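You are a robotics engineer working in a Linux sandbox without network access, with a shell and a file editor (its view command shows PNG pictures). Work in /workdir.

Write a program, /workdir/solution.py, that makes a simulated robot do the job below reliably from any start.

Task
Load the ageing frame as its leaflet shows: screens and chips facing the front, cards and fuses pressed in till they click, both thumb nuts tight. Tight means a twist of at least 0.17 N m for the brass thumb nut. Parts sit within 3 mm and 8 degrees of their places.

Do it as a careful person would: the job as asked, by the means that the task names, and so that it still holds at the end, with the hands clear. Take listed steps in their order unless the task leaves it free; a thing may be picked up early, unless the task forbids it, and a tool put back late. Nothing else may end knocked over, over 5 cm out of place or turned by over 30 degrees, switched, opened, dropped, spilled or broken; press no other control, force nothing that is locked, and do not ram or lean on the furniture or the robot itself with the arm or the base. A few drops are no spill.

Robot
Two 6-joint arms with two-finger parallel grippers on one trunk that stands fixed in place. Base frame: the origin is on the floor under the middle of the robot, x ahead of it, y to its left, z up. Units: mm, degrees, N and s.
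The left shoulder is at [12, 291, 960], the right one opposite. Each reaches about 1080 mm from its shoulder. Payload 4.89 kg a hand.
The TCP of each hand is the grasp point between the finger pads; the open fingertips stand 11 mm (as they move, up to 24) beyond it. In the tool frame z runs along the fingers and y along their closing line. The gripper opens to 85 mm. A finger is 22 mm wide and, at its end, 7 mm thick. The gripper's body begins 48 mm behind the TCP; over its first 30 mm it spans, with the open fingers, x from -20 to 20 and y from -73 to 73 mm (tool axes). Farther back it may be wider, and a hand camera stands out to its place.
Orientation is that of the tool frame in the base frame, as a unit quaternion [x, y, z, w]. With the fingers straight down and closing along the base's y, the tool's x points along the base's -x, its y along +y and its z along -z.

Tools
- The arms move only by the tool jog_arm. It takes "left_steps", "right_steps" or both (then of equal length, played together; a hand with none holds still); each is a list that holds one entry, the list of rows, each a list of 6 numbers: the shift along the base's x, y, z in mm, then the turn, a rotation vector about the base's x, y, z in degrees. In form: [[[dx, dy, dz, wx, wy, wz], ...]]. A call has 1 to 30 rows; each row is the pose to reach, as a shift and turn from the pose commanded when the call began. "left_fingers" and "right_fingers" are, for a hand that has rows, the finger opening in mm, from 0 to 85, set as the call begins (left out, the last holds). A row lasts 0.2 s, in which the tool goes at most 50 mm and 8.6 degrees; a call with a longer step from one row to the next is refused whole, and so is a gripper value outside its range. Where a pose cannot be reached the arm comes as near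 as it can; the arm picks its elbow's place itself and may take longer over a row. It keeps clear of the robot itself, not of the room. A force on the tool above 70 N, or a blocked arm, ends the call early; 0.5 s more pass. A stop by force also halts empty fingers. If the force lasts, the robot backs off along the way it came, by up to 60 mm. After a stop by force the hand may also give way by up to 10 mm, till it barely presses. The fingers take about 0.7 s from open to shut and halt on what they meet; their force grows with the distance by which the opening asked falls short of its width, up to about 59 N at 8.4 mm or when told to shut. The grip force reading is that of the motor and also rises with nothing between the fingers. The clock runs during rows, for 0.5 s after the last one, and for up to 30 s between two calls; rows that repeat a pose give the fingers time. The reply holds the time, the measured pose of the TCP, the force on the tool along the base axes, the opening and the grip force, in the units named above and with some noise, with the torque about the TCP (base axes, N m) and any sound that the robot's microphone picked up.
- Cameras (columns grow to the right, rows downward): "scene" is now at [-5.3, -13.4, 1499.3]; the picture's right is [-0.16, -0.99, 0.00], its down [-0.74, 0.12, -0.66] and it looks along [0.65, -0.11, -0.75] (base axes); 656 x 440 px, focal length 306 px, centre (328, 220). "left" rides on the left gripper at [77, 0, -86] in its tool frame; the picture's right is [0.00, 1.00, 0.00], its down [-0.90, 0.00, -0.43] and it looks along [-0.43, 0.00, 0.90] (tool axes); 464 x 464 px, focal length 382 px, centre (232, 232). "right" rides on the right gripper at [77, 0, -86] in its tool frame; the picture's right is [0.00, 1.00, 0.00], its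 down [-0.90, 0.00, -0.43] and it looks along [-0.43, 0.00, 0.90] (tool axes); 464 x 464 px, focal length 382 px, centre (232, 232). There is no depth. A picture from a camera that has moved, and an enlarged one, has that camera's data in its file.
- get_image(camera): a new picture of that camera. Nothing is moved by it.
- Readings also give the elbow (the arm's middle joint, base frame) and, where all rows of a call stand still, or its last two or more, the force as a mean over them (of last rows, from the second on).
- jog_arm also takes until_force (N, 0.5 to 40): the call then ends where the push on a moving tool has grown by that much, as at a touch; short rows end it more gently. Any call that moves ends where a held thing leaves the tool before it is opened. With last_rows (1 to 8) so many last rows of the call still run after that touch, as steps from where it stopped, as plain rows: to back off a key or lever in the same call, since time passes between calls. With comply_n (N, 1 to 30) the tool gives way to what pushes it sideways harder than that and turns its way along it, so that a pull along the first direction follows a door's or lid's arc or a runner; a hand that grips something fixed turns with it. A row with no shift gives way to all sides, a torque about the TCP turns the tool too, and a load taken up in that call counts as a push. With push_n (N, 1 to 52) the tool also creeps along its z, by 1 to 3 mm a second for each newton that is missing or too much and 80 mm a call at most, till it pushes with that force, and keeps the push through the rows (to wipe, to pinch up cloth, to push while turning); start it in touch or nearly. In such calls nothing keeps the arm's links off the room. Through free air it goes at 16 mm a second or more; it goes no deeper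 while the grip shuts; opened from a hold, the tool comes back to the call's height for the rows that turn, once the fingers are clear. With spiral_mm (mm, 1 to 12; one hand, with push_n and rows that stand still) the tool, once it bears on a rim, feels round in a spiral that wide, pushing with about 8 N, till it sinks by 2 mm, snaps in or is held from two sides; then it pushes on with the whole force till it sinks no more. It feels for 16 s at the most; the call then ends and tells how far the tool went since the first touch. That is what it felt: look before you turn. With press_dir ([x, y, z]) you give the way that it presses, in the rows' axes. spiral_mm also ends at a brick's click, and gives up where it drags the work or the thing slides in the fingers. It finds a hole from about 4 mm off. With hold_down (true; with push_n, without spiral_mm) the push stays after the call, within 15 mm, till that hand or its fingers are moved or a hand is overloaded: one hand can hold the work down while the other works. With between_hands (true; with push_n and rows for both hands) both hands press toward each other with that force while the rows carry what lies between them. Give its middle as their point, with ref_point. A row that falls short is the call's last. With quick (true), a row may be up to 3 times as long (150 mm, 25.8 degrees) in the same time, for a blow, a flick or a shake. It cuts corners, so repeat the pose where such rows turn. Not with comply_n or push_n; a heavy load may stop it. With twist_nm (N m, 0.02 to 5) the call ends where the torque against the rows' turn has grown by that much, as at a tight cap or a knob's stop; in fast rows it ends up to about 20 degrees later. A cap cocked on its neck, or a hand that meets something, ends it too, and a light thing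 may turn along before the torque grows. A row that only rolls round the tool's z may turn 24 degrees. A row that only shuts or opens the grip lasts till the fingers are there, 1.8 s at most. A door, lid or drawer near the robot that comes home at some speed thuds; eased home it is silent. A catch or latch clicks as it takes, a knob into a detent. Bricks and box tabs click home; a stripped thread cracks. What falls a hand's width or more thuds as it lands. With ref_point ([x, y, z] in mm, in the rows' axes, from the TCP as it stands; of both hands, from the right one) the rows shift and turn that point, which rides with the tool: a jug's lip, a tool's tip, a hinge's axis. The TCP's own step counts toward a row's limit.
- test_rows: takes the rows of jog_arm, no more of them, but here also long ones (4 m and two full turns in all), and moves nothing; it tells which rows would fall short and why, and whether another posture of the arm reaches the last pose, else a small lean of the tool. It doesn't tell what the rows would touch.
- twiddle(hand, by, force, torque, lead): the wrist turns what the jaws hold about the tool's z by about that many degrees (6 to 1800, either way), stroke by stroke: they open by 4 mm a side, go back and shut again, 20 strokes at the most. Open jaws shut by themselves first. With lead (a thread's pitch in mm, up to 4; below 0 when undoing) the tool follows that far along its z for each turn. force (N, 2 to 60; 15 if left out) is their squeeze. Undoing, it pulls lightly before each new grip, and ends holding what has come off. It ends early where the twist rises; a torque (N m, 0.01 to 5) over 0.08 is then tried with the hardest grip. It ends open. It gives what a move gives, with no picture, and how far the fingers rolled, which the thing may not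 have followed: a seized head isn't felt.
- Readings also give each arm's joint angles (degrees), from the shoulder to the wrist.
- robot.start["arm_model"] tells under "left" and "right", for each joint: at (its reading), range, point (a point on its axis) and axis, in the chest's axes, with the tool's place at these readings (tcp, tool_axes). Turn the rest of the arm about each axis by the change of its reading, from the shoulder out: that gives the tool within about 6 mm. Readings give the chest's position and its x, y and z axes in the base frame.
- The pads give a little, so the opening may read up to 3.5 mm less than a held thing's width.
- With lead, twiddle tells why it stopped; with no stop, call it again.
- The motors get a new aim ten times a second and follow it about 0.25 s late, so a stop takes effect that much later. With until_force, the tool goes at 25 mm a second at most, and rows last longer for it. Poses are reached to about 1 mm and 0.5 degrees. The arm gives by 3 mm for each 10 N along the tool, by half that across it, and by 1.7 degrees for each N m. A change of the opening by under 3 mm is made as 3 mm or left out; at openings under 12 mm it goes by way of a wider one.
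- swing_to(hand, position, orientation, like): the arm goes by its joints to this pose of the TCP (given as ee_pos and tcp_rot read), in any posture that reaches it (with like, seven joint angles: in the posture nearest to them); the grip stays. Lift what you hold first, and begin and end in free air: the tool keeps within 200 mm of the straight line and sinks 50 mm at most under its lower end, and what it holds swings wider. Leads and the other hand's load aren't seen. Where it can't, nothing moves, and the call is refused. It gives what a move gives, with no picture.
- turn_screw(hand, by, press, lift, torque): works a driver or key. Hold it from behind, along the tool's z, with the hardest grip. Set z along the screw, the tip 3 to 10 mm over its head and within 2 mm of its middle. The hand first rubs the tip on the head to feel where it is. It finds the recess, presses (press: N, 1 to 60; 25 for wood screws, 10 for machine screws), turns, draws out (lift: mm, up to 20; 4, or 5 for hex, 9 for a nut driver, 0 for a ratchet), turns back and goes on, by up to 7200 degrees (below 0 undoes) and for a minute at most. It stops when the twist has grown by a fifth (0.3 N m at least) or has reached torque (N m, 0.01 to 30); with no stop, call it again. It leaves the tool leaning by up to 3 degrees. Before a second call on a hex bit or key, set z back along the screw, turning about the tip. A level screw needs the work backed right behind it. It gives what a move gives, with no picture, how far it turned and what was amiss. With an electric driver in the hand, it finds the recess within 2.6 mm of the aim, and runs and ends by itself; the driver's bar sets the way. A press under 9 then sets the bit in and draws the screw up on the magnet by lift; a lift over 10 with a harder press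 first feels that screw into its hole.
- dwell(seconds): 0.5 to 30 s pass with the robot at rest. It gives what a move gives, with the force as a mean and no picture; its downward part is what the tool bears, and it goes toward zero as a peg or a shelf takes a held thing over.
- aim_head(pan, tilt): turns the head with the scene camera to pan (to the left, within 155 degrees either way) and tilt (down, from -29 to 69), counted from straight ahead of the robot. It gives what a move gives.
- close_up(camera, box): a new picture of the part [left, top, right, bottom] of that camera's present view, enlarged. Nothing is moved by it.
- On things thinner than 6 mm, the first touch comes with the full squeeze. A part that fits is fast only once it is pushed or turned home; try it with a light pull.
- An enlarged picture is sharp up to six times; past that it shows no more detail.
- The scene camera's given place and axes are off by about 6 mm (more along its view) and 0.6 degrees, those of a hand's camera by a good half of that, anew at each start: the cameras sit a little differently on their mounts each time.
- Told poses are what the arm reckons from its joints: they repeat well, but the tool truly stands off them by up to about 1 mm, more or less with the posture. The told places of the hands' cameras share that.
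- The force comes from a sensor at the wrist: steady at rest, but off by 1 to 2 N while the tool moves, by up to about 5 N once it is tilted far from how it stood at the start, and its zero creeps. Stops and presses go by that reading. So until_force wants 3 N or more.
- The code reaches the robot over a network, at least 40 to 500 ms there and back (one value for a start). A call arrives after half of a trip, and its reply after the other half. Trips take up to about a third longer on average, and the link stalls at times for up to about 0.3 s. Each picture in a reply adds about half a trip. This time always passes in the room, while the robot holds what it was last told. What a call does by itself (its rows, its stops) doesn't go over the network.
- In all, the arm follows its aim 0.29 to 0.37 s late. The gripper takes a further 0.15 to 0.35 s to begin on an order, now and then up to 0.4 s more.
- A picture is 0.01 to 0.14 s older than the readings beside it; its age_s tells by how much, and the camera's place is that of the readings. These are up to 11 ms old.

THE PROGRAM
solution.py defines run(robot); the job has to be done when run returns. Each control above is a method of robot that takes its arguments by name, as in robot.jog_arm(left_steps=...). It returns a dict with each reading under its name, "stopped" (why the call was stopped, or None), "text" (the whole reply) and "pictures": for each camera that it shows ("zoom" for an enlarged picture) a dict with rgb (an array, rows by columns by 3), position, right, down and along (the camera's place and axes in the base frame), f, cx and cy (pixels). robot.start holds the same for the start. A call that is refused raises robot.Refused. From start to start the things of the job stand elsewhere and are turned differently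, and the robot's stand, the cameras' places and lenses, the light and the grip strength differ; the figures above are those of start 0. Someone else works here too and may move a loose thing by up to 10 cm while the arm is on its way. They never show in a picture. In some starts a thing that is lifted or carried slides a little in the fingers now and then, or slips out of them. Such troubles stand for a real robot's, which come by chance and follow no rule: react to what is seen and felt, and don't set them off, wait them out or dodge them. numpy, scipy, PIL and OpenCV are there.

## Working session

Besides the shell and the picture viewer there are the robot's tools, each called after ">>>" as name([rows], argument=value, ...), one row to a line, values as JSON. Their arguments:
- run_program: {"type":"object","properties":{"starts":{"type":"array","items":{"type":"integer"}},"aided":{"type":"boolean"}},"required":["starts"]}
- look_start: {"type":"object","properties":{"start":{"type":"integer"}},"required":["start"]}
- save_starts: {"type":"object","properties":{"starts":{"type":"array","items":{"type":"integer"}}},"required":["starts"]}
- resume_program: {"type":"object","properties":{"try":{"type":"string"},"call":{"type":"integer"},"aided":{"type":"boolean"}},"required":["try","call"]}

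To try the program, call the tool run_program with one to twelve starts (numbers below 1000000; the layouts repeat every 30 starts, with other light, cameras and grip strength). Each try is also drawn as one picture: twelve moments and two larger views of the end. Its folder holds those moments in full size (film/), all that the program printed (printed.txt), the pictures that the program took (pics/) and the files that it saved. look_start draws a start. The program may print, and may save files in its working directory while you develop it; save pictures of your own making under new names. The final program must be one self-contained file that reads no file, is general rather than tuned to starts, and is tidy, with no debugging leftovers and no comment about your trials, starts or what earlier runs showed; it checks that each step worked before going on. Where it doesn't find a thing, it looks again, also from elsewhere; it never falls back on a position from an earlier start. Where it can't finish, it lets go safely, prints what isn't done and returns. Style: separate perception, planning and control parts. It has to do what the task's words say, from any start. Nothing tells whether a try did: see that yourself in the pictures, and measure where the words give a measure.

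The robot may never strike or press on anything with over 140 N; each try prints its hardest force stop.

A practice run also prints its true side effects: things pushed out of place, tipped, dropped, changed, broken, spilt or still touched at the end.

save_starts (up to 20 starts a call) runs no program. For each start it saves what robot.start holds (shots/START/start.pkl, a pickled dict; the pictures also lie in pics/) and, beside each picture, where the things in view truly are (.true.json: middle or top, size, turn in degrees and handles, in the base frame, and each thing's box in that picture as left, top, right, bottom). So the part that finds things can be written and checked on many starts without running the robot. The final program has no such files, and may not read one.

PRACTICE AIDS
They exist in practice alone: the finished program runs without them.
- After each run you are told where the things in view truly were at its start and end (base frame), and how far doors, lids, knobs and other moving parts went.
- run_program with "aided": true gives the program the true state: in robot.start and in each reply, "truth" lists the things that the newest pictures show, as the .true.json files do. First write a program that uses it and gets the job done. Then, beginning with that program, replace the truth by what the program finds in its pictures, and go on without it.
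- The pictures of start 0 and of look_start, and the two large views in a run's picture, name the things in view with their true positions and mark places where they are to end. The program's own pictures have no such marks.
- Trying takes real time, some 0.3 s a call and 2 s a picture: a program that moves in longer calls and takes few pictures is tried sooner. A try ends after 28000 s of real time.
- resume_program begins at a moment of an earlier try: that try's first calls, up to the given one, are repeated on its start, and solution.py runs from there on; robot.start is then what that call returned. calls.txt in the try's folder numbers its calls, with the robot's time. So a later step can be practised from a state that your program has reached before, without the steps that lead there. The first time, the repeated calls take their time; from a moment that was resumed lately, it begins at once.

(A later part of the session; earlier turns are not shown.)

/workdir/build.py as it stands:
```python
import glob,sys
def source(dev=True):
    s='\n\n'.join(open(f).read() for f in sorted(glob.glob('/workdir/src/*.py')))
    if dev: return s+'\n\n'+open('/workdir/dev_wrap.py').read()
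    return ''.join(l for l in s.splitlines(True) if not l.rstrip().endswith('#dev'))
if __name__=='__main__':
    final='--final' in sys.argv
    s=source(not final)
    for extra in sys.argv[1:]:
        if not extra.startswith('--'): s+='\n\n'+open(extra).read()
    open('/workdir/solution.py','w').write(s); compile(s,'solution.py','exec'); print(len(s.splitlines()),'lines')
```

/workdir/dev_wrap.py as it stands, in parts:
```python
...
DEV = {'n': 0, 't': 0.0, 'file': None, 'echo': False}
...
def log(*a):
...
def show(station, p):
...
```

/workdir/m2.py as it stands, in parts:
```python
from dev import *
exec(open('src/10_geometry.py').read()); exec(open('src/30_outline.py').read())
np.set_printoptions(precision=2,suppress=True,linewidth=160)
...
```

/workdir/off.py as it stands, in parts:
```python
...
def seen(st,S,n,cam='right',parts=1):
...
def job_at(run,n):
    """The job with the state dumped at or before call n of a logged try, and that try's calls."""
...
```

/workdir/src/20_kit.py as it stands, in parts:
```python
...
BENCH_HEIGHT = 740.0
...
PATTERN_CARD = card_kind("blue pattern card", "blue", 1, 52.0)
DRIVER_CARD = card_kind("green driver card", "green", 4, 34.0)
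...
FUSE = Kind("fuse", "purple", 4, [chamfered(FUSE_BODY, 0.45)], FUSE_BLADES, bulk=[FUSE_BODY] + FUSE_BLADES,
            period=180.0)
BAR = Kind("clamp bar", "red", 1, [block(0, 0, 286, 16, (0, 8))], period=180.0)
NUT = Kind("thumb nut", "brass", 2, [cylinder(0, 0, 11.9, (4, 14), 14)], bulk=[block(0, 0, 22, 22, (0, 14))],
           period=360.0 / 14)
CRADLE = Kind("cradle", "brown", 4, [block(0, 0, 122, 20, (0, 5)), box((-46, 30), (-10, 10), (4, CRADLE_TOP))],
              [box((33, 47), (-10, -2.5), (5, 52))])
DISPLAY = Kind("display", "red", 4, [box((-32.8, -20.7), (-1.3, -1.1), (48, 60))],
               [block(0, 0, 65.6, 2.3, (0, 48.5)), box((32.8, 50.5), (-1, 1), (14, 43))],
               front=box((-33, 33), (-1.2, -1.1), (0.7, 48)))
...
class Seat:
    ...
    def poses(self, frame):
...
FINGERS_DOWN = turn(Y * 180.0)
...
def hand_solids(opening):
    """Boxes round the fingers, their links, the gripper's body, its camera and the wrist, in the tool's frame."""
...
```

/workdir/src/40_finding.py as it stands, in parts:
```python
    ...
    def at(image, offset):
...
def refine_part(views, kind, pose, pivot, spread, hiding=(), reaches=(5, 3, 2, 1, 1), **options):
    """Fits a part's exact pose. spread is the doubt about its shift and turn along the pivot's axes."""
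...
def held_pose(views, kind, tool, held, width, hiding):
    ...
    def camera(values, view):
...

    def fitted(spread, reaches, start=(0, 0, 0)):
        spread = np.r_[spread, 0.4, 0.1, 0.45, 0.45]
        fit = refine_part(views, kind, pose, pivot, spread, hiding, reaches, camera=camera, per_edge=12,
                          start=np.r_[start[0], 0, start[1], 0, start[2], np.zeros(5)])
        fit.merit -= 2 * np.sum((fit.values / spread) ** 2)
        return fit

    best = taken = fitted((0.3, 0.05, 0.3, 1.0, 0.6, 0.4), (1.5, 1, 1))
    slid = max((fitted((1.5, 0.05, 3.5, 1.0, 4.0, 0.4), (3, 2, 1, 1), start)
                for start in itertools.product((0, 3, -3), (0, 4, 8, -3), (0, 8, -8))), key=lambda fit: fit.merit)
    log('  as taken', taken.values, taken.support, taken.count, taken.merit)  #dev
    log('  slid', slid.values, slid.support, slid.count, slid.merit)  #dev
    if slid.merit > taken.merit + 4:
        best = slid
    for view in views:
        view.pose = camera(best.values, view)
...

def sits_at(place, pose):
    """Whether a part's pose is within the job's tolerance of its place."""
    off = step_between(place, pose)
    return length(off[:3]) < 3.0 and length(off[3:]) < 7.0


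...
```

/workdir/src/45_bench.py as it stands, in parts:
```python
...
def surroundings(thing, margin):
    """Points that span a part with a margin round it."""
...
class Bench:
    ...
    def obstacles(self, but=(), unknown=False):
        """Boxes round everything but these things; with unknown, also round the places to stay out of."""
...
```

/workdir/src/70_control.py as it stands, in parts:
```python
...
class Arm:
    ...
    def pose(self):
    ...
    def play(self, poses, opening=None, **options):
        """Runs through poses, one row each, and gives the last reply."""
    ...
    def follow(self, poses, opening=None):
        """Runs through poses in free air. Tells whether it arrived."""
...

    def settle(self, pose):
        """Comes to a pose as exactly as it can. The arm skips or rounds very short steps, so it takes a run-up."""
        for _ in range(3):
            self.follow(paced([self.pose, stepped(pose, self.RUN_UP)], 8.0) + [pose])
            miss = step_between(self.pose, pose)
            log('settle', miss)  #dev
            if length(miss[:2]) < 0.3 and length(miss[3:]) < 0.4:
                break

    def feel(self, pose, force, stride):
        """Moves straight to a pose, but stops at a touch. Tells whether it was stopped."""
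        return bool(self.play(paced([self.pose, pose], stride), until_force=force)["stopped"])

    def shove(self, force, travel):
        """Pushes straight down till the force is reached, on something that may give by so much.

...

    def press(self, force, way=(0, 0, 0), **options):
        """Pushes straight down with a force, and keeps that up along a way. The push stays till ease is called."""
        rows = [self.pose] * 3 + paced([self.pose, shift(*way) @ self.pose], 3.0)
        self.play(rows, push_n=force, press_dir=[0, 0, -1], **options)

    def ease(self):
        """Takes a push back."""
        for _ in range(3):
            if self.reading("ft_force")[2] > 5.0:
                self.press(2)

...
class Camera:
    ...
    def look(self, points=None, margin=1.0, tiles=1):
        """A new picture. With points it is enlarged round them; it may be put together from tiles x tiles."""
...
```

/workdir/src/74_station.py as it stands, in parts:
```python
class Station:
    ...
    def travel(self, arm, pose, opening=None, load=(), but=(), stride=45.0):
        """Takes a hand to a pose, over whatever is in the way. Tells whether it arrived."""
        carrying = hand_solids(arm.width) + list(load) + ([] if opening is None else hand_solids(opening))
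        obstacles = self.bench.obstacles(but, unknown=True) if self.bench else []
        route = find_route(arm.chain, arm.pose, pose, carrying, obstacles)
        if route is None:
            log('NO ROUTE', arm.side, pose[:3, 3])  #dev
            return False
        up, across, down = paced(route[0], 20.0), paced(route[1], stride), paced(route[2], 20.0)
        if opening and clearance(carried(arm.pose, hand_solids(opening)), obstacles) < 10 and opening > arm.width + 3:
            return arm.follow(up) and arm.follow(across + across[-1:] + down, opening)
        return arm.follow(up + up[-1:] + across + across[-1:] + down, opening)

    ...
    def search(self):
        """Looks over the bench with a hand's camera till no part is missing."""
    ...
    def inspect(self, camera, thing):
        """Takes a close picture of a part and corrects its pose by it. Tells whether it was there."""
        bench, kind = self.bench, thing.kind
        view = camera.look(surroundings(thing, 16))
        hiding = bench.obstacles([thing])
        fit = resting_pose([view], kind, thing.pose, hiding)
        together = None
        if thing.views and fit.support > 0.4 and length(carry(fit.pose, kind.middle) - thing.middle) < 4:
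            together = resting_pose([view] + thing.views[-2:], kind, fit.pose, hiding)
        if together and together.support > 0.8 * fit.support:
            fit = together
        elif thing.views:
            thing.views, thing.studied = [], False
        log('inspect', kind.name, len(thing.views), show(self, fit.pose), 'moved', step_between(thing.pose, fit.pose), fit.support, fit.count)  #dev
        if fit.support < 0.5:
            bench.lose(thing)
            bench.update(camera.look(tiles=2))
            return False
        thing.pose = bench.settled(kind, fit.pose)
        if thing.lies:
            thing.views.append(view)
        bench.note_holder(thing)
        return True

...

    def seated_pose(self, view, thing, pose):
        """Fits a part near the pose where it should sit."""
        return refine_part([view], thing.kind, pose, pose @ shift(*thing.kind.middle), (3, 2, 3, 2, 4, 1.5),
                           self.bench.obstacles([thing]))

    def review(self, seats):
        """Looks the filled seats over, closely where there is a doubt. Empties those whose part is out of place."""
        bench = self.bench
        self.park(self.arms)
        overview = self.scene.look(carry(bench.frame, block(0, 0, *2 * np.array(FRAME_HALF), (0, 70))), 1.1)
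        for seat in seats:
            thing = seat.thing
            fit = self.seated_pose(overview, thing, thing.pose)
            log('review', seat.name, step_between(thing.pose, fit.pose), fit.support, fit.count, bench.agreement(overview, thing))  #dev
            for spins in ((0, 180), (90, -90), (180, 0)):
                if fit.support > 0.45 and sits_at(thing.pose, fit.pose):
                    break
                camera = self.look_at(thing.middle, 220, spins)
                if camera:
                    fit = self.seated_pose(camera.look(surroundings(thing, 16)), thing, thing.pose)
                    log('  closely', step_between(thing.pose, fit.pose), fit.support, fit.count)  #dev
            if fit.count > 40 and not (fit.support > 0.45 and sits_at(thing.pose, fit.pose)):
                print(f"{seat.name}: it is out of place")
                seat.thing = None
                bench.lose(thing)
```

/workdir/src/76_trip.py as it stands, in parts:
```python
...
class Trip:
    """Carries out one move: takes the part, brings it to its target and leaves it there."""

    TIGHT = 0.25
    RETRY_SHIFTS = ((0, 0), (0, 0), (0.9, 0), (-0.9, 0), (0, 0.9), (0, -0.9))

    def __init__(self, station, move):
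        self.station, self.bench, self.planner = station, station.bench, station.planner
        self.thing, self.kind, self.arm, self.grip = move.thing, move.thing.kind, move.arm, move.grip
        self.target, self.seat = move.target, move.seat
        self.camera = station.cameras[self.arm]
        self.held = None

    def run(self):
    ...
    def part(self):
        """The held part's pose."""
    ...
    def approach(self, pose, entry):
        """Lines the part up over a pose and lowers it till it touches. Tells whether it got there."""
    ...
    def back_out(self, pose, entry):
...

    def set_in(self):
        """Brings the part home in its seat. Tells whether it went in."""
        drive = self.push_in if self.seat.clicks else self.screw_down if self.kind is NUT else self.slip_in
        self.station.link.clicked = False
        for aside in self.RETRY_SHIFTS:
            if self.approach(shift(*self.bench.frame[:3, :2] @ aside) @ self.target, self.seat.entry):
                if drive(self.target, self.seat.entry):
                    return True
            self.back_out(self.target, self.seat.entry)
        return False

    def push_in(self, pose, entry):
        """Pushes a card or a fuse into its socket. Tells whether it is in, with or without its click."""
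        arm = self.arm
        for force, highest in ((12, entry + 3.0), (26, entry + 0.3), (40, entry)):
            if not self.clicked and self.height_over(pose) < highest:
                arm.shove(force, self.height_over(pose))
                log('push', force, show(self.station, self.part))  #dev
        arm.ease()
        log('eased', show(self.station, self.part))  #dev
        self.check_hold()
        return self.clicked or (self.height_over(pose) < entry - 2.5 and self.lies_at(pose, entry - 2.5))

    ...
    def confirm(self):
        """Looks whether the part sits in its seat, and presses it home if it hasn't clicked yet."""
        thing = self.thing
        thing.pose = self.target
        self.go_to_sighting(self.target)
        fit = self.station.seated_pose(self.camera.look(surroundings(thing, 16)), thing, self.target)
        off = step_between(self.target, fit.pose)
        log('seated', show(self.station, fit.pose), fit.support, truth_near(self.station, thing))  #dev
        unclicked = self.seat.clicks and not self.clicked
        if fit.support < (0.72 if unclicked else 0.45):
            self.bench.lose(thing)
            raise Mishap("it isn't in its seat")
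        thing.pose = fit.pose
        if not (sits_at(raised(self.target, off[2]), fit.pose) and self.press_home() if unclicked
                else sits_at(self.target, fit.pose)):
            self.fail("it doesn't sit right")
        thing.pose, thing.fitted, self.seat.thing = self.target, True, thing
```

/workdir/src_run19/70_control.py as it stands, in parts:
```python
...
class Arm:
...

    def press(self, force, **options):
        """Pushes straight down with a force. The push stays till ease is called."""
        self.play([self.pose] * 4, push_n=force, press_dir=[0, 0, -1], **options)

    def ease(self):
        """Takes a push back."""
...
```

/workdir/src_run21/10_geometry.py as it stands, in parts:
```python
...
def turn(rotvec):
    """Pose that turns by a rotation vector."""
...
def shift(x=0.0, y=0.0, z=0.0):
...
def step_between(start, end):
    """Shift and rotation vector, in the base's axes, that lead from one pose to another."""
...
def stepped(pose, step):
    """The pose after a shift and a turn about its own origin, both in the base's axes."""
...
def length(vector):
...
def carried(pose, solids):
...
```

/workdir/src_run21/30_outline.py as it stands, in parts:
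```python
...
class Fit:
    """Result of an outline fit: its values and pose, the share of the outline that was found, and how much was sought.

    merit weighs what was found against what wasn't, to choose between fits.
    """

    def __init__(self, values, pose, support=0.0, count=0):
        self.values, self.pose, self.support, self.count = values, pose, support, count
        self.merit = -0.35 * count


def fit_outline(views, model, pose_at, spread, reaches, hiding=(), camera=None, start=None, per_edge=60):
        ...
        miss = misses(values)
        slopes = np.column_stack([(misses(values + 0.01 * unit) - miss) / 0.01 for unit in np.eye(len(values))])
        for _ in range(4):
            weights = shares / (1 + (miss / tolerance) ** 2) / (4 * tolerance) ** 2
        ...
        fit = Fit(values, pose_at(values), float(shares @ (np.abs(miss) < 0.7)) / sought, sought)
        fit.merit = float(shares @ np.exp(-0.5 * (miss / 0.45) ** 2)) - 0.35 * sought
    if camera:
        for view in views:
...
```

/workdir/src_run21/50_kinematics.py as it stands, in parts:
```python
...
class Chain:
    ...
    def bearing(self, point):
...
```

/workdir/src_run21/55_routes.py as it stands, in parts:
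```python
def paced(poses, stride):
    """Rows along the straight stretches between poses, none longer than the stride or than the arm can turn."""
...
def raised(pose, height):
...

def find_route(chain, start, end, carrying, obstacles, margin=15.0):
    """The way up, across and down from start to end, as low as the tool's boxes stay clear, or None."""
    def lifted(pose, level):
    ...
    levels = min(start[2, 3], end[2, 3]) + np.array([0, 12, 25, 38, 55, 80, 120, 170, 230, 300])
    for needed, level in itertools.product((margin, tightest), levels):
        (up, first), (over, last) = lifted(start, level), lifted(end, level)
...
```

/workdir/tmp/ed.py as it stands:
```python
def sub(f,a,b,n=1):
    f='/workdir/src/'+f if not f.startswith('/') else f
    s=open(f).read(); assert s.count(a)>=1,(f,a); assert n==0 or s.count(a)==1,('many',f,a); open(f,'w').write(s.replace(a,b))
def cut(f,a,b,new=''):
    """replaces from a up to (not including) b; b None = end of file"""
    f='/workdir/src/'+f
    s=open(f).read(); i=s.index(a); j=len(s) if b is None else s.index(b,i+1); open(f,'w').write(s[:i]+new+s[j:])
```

```bash
cd /workdir && cp -r src src_run24 && cat > tmp/e1.py <<'EOF'
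exec(open('tmp/ed.py').read())
sub('74_station.py','[view] + thing.views[-2:]','[view] + thing.views[:2]')
sub('74_station.py','''        if thing.lies:
            thing.views.append(view)
''','''        if thing.lies:
            thing.views = (thing.views + [view])[:2]
''')
sub('74_station.py','[view] + thing.views[:2]','[view] + thing.views')
# merit holds the prior
sub('30_outline.py','''        fit.merit = float(shares @ np.exp(-0.5 * (miss / 0.45) ** 2)) - 0.35 * sought
''','''        fit.merit += float(shares @ np.exp(-0.5 * (miss / 0.45) ** 2) - 2 * np.sum((values / spread) ** 2))
''')
sub('30_outline.py',"merit weighs what was found against what wasn't, to choose between fits.","merit weighs what was found against what wasn't and against unlikely values, to choose between fits.")
cut('40_finding.py','''        spread = np.r_[spread, 0.4, 0.1, 0.45, 0.45]
''','''    best = taken =''','''        return refine_part(views, kind, pose, pivot, np.r_[spread, 0.4, 0.1, 0.45, 0.45], hiding, reaches, camera=camera,
                           per_edge=12, start=np.r_[start[0], 0, start[1], 0, start[2], np.zeros(5)])

''')
sub('40_finding.py','''def sits_at(place, pose):''','''def seated_pose(view, kind, place, hiding):
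    """Pose of a part that should sit at a place: just there, unless it shows to be off."""
    there, off = (refine_part([view], kind, place, place @ shift(*kind.middle), spread, hiding, reaches, per_edge=12)
                  for spread, reaches in (((0.7, 0.7, 0.6, 1, 1, 0.6), (1.5, 1, 1)), ((3, 2, 3, 2, 4, 1.5), (5, 3, 2, 1, 1))))
    return off if off.merit > there.merit + 2 else there


def sits_at(place, pose):''')
cut('74_station.py','    def seated_pose(self','    def review(self','''    def check_seat(self, camera, thing):
        """Fits a part, in a new close picture, near the pose where it should sit."""
        return seated_pose(camera.look(surroundings(thing, 16)), thing.kind, thing.pose, self.bench.obstacles([thing]))

''')
sub('74_station.py','fit = self.seated_pose(overview, thing, thing.pose)','fit = seated_pose(overview, thing.kind, thing.pose, bench.obstacles([thing]))')
sub('74_station.py','fit = self.seated_pose(camera.look(surroundings(thing, 16)), thing, thing.pose)','fit = self.check_seat(camera, thing)')
sub('76_trip.py','fit = self.station.seated_pose(self.camera.look(surroundings(thing, 16)), thing, self.target)','fit = self.station.check_seat(self.camera, thing)')
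# settle
cut('70_control.py','    def settle(self','    def feel(self','''    def settle(self, pose):
        """Comes to a pose as exactly as it can.

        The arm skips or rounds very short steps, so it takes a run-up; and it stops with some scatter, so that later
        misses are made up for only in part.
        """
        for share in (1, 1 / 2, 1 / 3):
            aim = stepped(self.pose, share * step_between(self.pose, pose))
            self.follow(paced([self.pose, stepped(aim, self.RUN_UP)], 8.0) + [aim])
            miss = step_between(self.pose, pose)
            log('settle', miss)  #dev
            if length(miss[:2]) < 0.3 and length(miss[3:]) < 0.4:
                break

''')
cut('70_control.py','    def press(self','    def ease(self','''    def press(self, force, **options):
        """Pushes straight down with a force. The push stays till ease is called."""
        self.play([self.pose] * 4, push_n=force, press_dir=[0, 0, -1], **options)

''')
# creep
sub('76_trip.py','''    RETRY_SHIFTS = ((0, 0), (0, 0), (0.9, 0), (-0.9, 0), (0, 0.9), (0, -0.9))
''','''    FUSE_CREEP = 0.6
    RETRY_SHIFTS = ((0, 0), (0.7, 0), (0, 0), (0, 0.9), (0, -0.9), (-0.9, 0))
''')
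cut('76_trip.py','    def set_in(self','    def push_in(self','''    def set_in(self):
        """Brings the part home in its seat. Tells whether it went in.

        Under the hard push that a fuse needs the hand creeps away from the shoulder, so it starts a little short.
        """
        drive = self.push_in if self.seat.clicks else self.screw_down if self.kind is NUT else self.slip_in
        inward = -turn(Z * self.arm.chain.bearing(self.target[:3, 3]))[:3, :2]
        self.station.link.clicked = False
        for aside in np.add(self.RETRY_SHIFTS, (self.FUSE_CREEP * (self.kind is FUSE), 0)):
            if self.approach(shift(*inward @ aside) @ self.target, self.seat.entry):
                if drive(self.target, self.seat.entry):
                    return True
            self.back_out(self.target, self.seat.entry)
        return False

''')
# long ways stay high
sub('55_routes.py','''def find_route(chain, start, end, carrying, obstacles, margin=15.0):
    """The way up, across and down from start to end, as low as the tool's boxes stay clear, or None."""''','''def find_route(chain, start, end, carrying, obstacles, floor, margin=15.0):
    """The way up, across and down from start to end, as low as the tool's boxes stay clear, or None.

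    A long way keeps them above the floor if it can, since something may have been moved into it.
    """''')
sub('55_routes.py','''    for needed, level in itertools.product((margin, tightest), levels):''','''    if length((end - start)[:2, 3]) > 70:
        least = floor + max(pose[2, 3] - np.concatenate(carried(pose, carrying))[:, 2].min() for pose in (start, end))
        levels = np.r_[max(least, levels[0]), levels[levels > max(least, levels[0])], levels[levels < least][::-1]]
    for needed, level in itertools.product((margin, tightest), levels):''')
sub('74_station.py','route = find_route(arm.chain, arm.pose, pose, carrying, obstacles)','route = find_route(arm.chain, arm.pose, pose, carrying, obstacles, BENCH_HEIGHT + 70)')
EOF
python3 tmp/e1.py && python3 build.py && cat > tmp/t20.py <<'EOF'
exec(open('off.py').read()); DEV['echo']=False
import re,glob
kinds={'pattern':PATTERN_CARD,'driver':DRIVER_CARD,'fuse':FUSE,'clamp':BAR,'thumb':NUT,'cradle':CRADLE,'display':DISPLAY}
for run in sys.argv[1:]:
    r,s=run.split(':'); lines=open(f'runs/{int(r):03d}_start{s}/log.txt').read().splitlines()
    for l in lines:
        m=re.search(r'MOVE (.*?) seat',l)
        if m: name=m[1]; n0=int(l[1:].split()[0])
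        if '] seated' in l:
            n=int(l[1:].split()[0]); job,st,S=job_at(run,n0); seat=[x for x in job.seats if x.name==name][0]
            side='right' if 'right_' in str(S.by[n-1][1].keys()) else 'left'
            v=seen(st,S,n,side); v.pose=st.arms[side=='left'].bias@v.pose
            old=np.array([float(x) for x in l.split('seated')[1].split(']')[0].strip(' [').split()])
            place=min(seat.poses(st.bench.frame),key=lambda p:length(step_between(p,at(st,old))[3:]))
            hid=st.bench.obstacles(); out=[]
            for dz in (0,-4,):
                p=raised(place,dz); f=seated_pose(v,seat.kind,p,hid); out.append(f'{step_between(p,f.pose)[:3]@st.bench.frame[:3,:3]} {f.support:.2f} {f.count:.0f} {"OK" if sits_at(p,f.pose) else "off"}')
            print(run,name[:9],'old',(old[:3]-show(st,place)[:3]),'|',' | '.join(out))
EOF
python3 tmp/t20.py 21:2 21:14 2>&1 | cut -c1-170
```

```text
2235 lines
21:2 pattern c old [-2.2  -0.5   2.26] | [-0.62 -0.43  0.7 ] 0.86 81 OK | [1.98 0.05 2.39] 0.81 64 off
21:2 pattern c old [ 0.34 -0.34  0.16] | [-0.02 -0.26  0.  ] 0.65 60 OK | [-1.23 -0.25  0.7 ] 0.65 37 OK
21:2 driver ca old [-1.63 -0.02  1.25] | [-0.17 -0.01 -0.04] 0.99 92 OK | [1.44 0.08 2.59] 0.99 78 OK
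21:2 driver ca old [-1.6  -0.1   1.23] | [-0.06 -0.12 -0.01] 0.92 85 OK | [1.7  0.12 2.31] 0.92 74 OK
21:2 driver ca old [ 0.3  -0.43  0.28] | [-0.03 -0.44  0.02] 0.79 80 OK | [-0.65 -0.86  2.4 ] 0.74 70 OK
21:2 driver ca old [ 0.41 -0.14  0.18] | [0.14 0.01 0.02] 1.00 60 OK | [ 0.67 -0.23  2.54] 1.00 59 OK
21:14 pattern c old [-0.72  0.14  0.48] | [-0.33  0.05  0.15] 0.78 81 OK | [1.75 0.42 2.22] 0.73 71 OK
21:14 driver ca old [-0.28  0.13 -0.25] | [-0.22  0.12 -0.1 ] 0.99 95 OK | [1.51 0.11 2.22] 0.97 93 OK
21:14 driver ca old [-0.29  0.07 -0.41] | [-0.27  0.04 -0.13] 0.93 85 OK | [ 1.55 -0.16  2.02] 0.93 75 OK
21:14 driver ca old [-0.28  0.14 -0.21] | [-0.2   0.01 -0.09] 0.91 85 OK | [ 1.61 -0.25  2.1 ] 0.89 75 OK
21:14 driver ca old [-0.6   0.1  -0.21] | [-0.24  0.01 -0.12] 0.91 85 OK | [ 1.52 -0.12  1.94] 0.87 76 OK
21:14 fuse 1 old [0.76 0.18 2.87] | [0.9  0.2  2.57] 1.00 80 OK | [1.77 0.2  1.66] 0.76 63 OK
21:14 fuse 2 old [-0.18  0.11  0.35] | [-0.04  0.12 -0.  ] 1.00 79 OK | [1.32 0.13 1.53] 1.00 63 OK
21:14 fuse 3 old [0.78 0.21 2.9 ] | [0.93 0.21 2.57] 1.00 80 OK | [1.66 0.21 1.57] 0.73 63 OK
21:14 fuse 4 old [0.21 0.19 0.22] | [0.22 0.18 0.07] 1.00 79 OK | [1.58 0.19 1.62] 1.00 63 OK
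21:14 clamp bar old [ 0.13  0.83 -1.24] | [-0.13  0.81 -0.5 ] 1.00 26 OK | [0.36 0.82 0.24] 1.00 26 OK
21:14 thumb nut old [0.29 0.07 0.25] | [0.27 0.13 0.08] 0.89 186 OK | [0.26 0.39 3.57] 0.88 184 off
21:14 thumb nut old [ 0.12 -0.19  0.44] | [ 0.23 -0.09  0.11] 0.82 162 OK | [0.43 0.04 3.66] 0.83 162 off
21:14 cradle 1 old [ 0.1   0.82 -0.97] | [-0.23  0.8  -0.29] 1.00 70 OK | [0.21 0.76 2.38] 1.00 58 OK
21:14 cradle 2 old [ 0.15  0.39 -1.06] | [-0.19  0.35 -0.08] 1.00 70 OK | [0.26 0.33 2.32] 1.00 58 OK
21:14 cradle 3 old [ 0.08  0.65 -1.24] | [-0.22  0.62 -0.55] 1.00 70 OK | [0.2  0.62 2.19] 1.00 58 OK
21:14 cradle 4 old [ 0.9   0.88 -1.28] | [ 0.62  0.85 -0.53] 1.00 70 OK | [1.   0.83 2.17] 1.00 58 OK
21:14 display 1 old [ 0.33  1.12 -0.85] | [-0.14  0.76  0.04] 0.95 76 OK | [1.01 1.49 1.6 ] 0.97 75 OK
21:14 display 2 old [ 0.69  1.42 -0.8 ] | [ 0.53  1.21 -0.2 ] 0.95 75 OK | [1.35 1.77 1.67] 0.95 75 OK
21:14 display 3 old [ 0.37  1.46 -0.72] | [ 0.28  1.32 -0.07] 0.96 76 OK | [1.06 1.85 1.8 ] 0.97 75 OK
21:14 display 4 old [ 0.2   1.51 -0.88] | [ 0.04  1.29 -0.34] 0.93 75 OK | [0.81 1.85 1.57] 0.94 75 OK
```

```bash
cd /workdir && sed -i 's/if fit.count > 40 and not (fit.support/if fit.count > 20 and not (fit.support/' src/74_station.py && python3 build.py && cat > tmp/t21.py <<'EOF'
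exec(open('off.py').read()); DEV['echo']=False
import time
job,st,S=job_at('21:14',60)
arm=st.arms[0]; b=st.bench
a=at(st,(200,-88,20,0,0,0))@FINGERS_DOWN; c=at(st,(-31,23,60,0,0,0))@FINGERS_DOWN
t=time.time(); r=find_route(arm.chain,a,c,hand_solids(10),b.obstacles(unknown=True),BENCH_HEIGHT+70); print(time.time()-t,[p[2,3].round() for p in r[1]])
EOF
python3 tmp/t21.py
```

```text
2235 lines
0.03282499313354492 [np.float64(834.0), np.float64(834.0), np.float64(834.0), np.float64(834.0), np.float64(834.0), np.float64(834.0), np.float64(834.0), np.float64(834.0), np.float64(834.0), np.float64(834.0), np.float64(834.0), np.float64(834.0), np.float64(834.0), np.float64(834.0), np.float64(834.0), np.float64(834.0), np.float64(834.0), np.float64(834.0), np.float64(834.0)]
```

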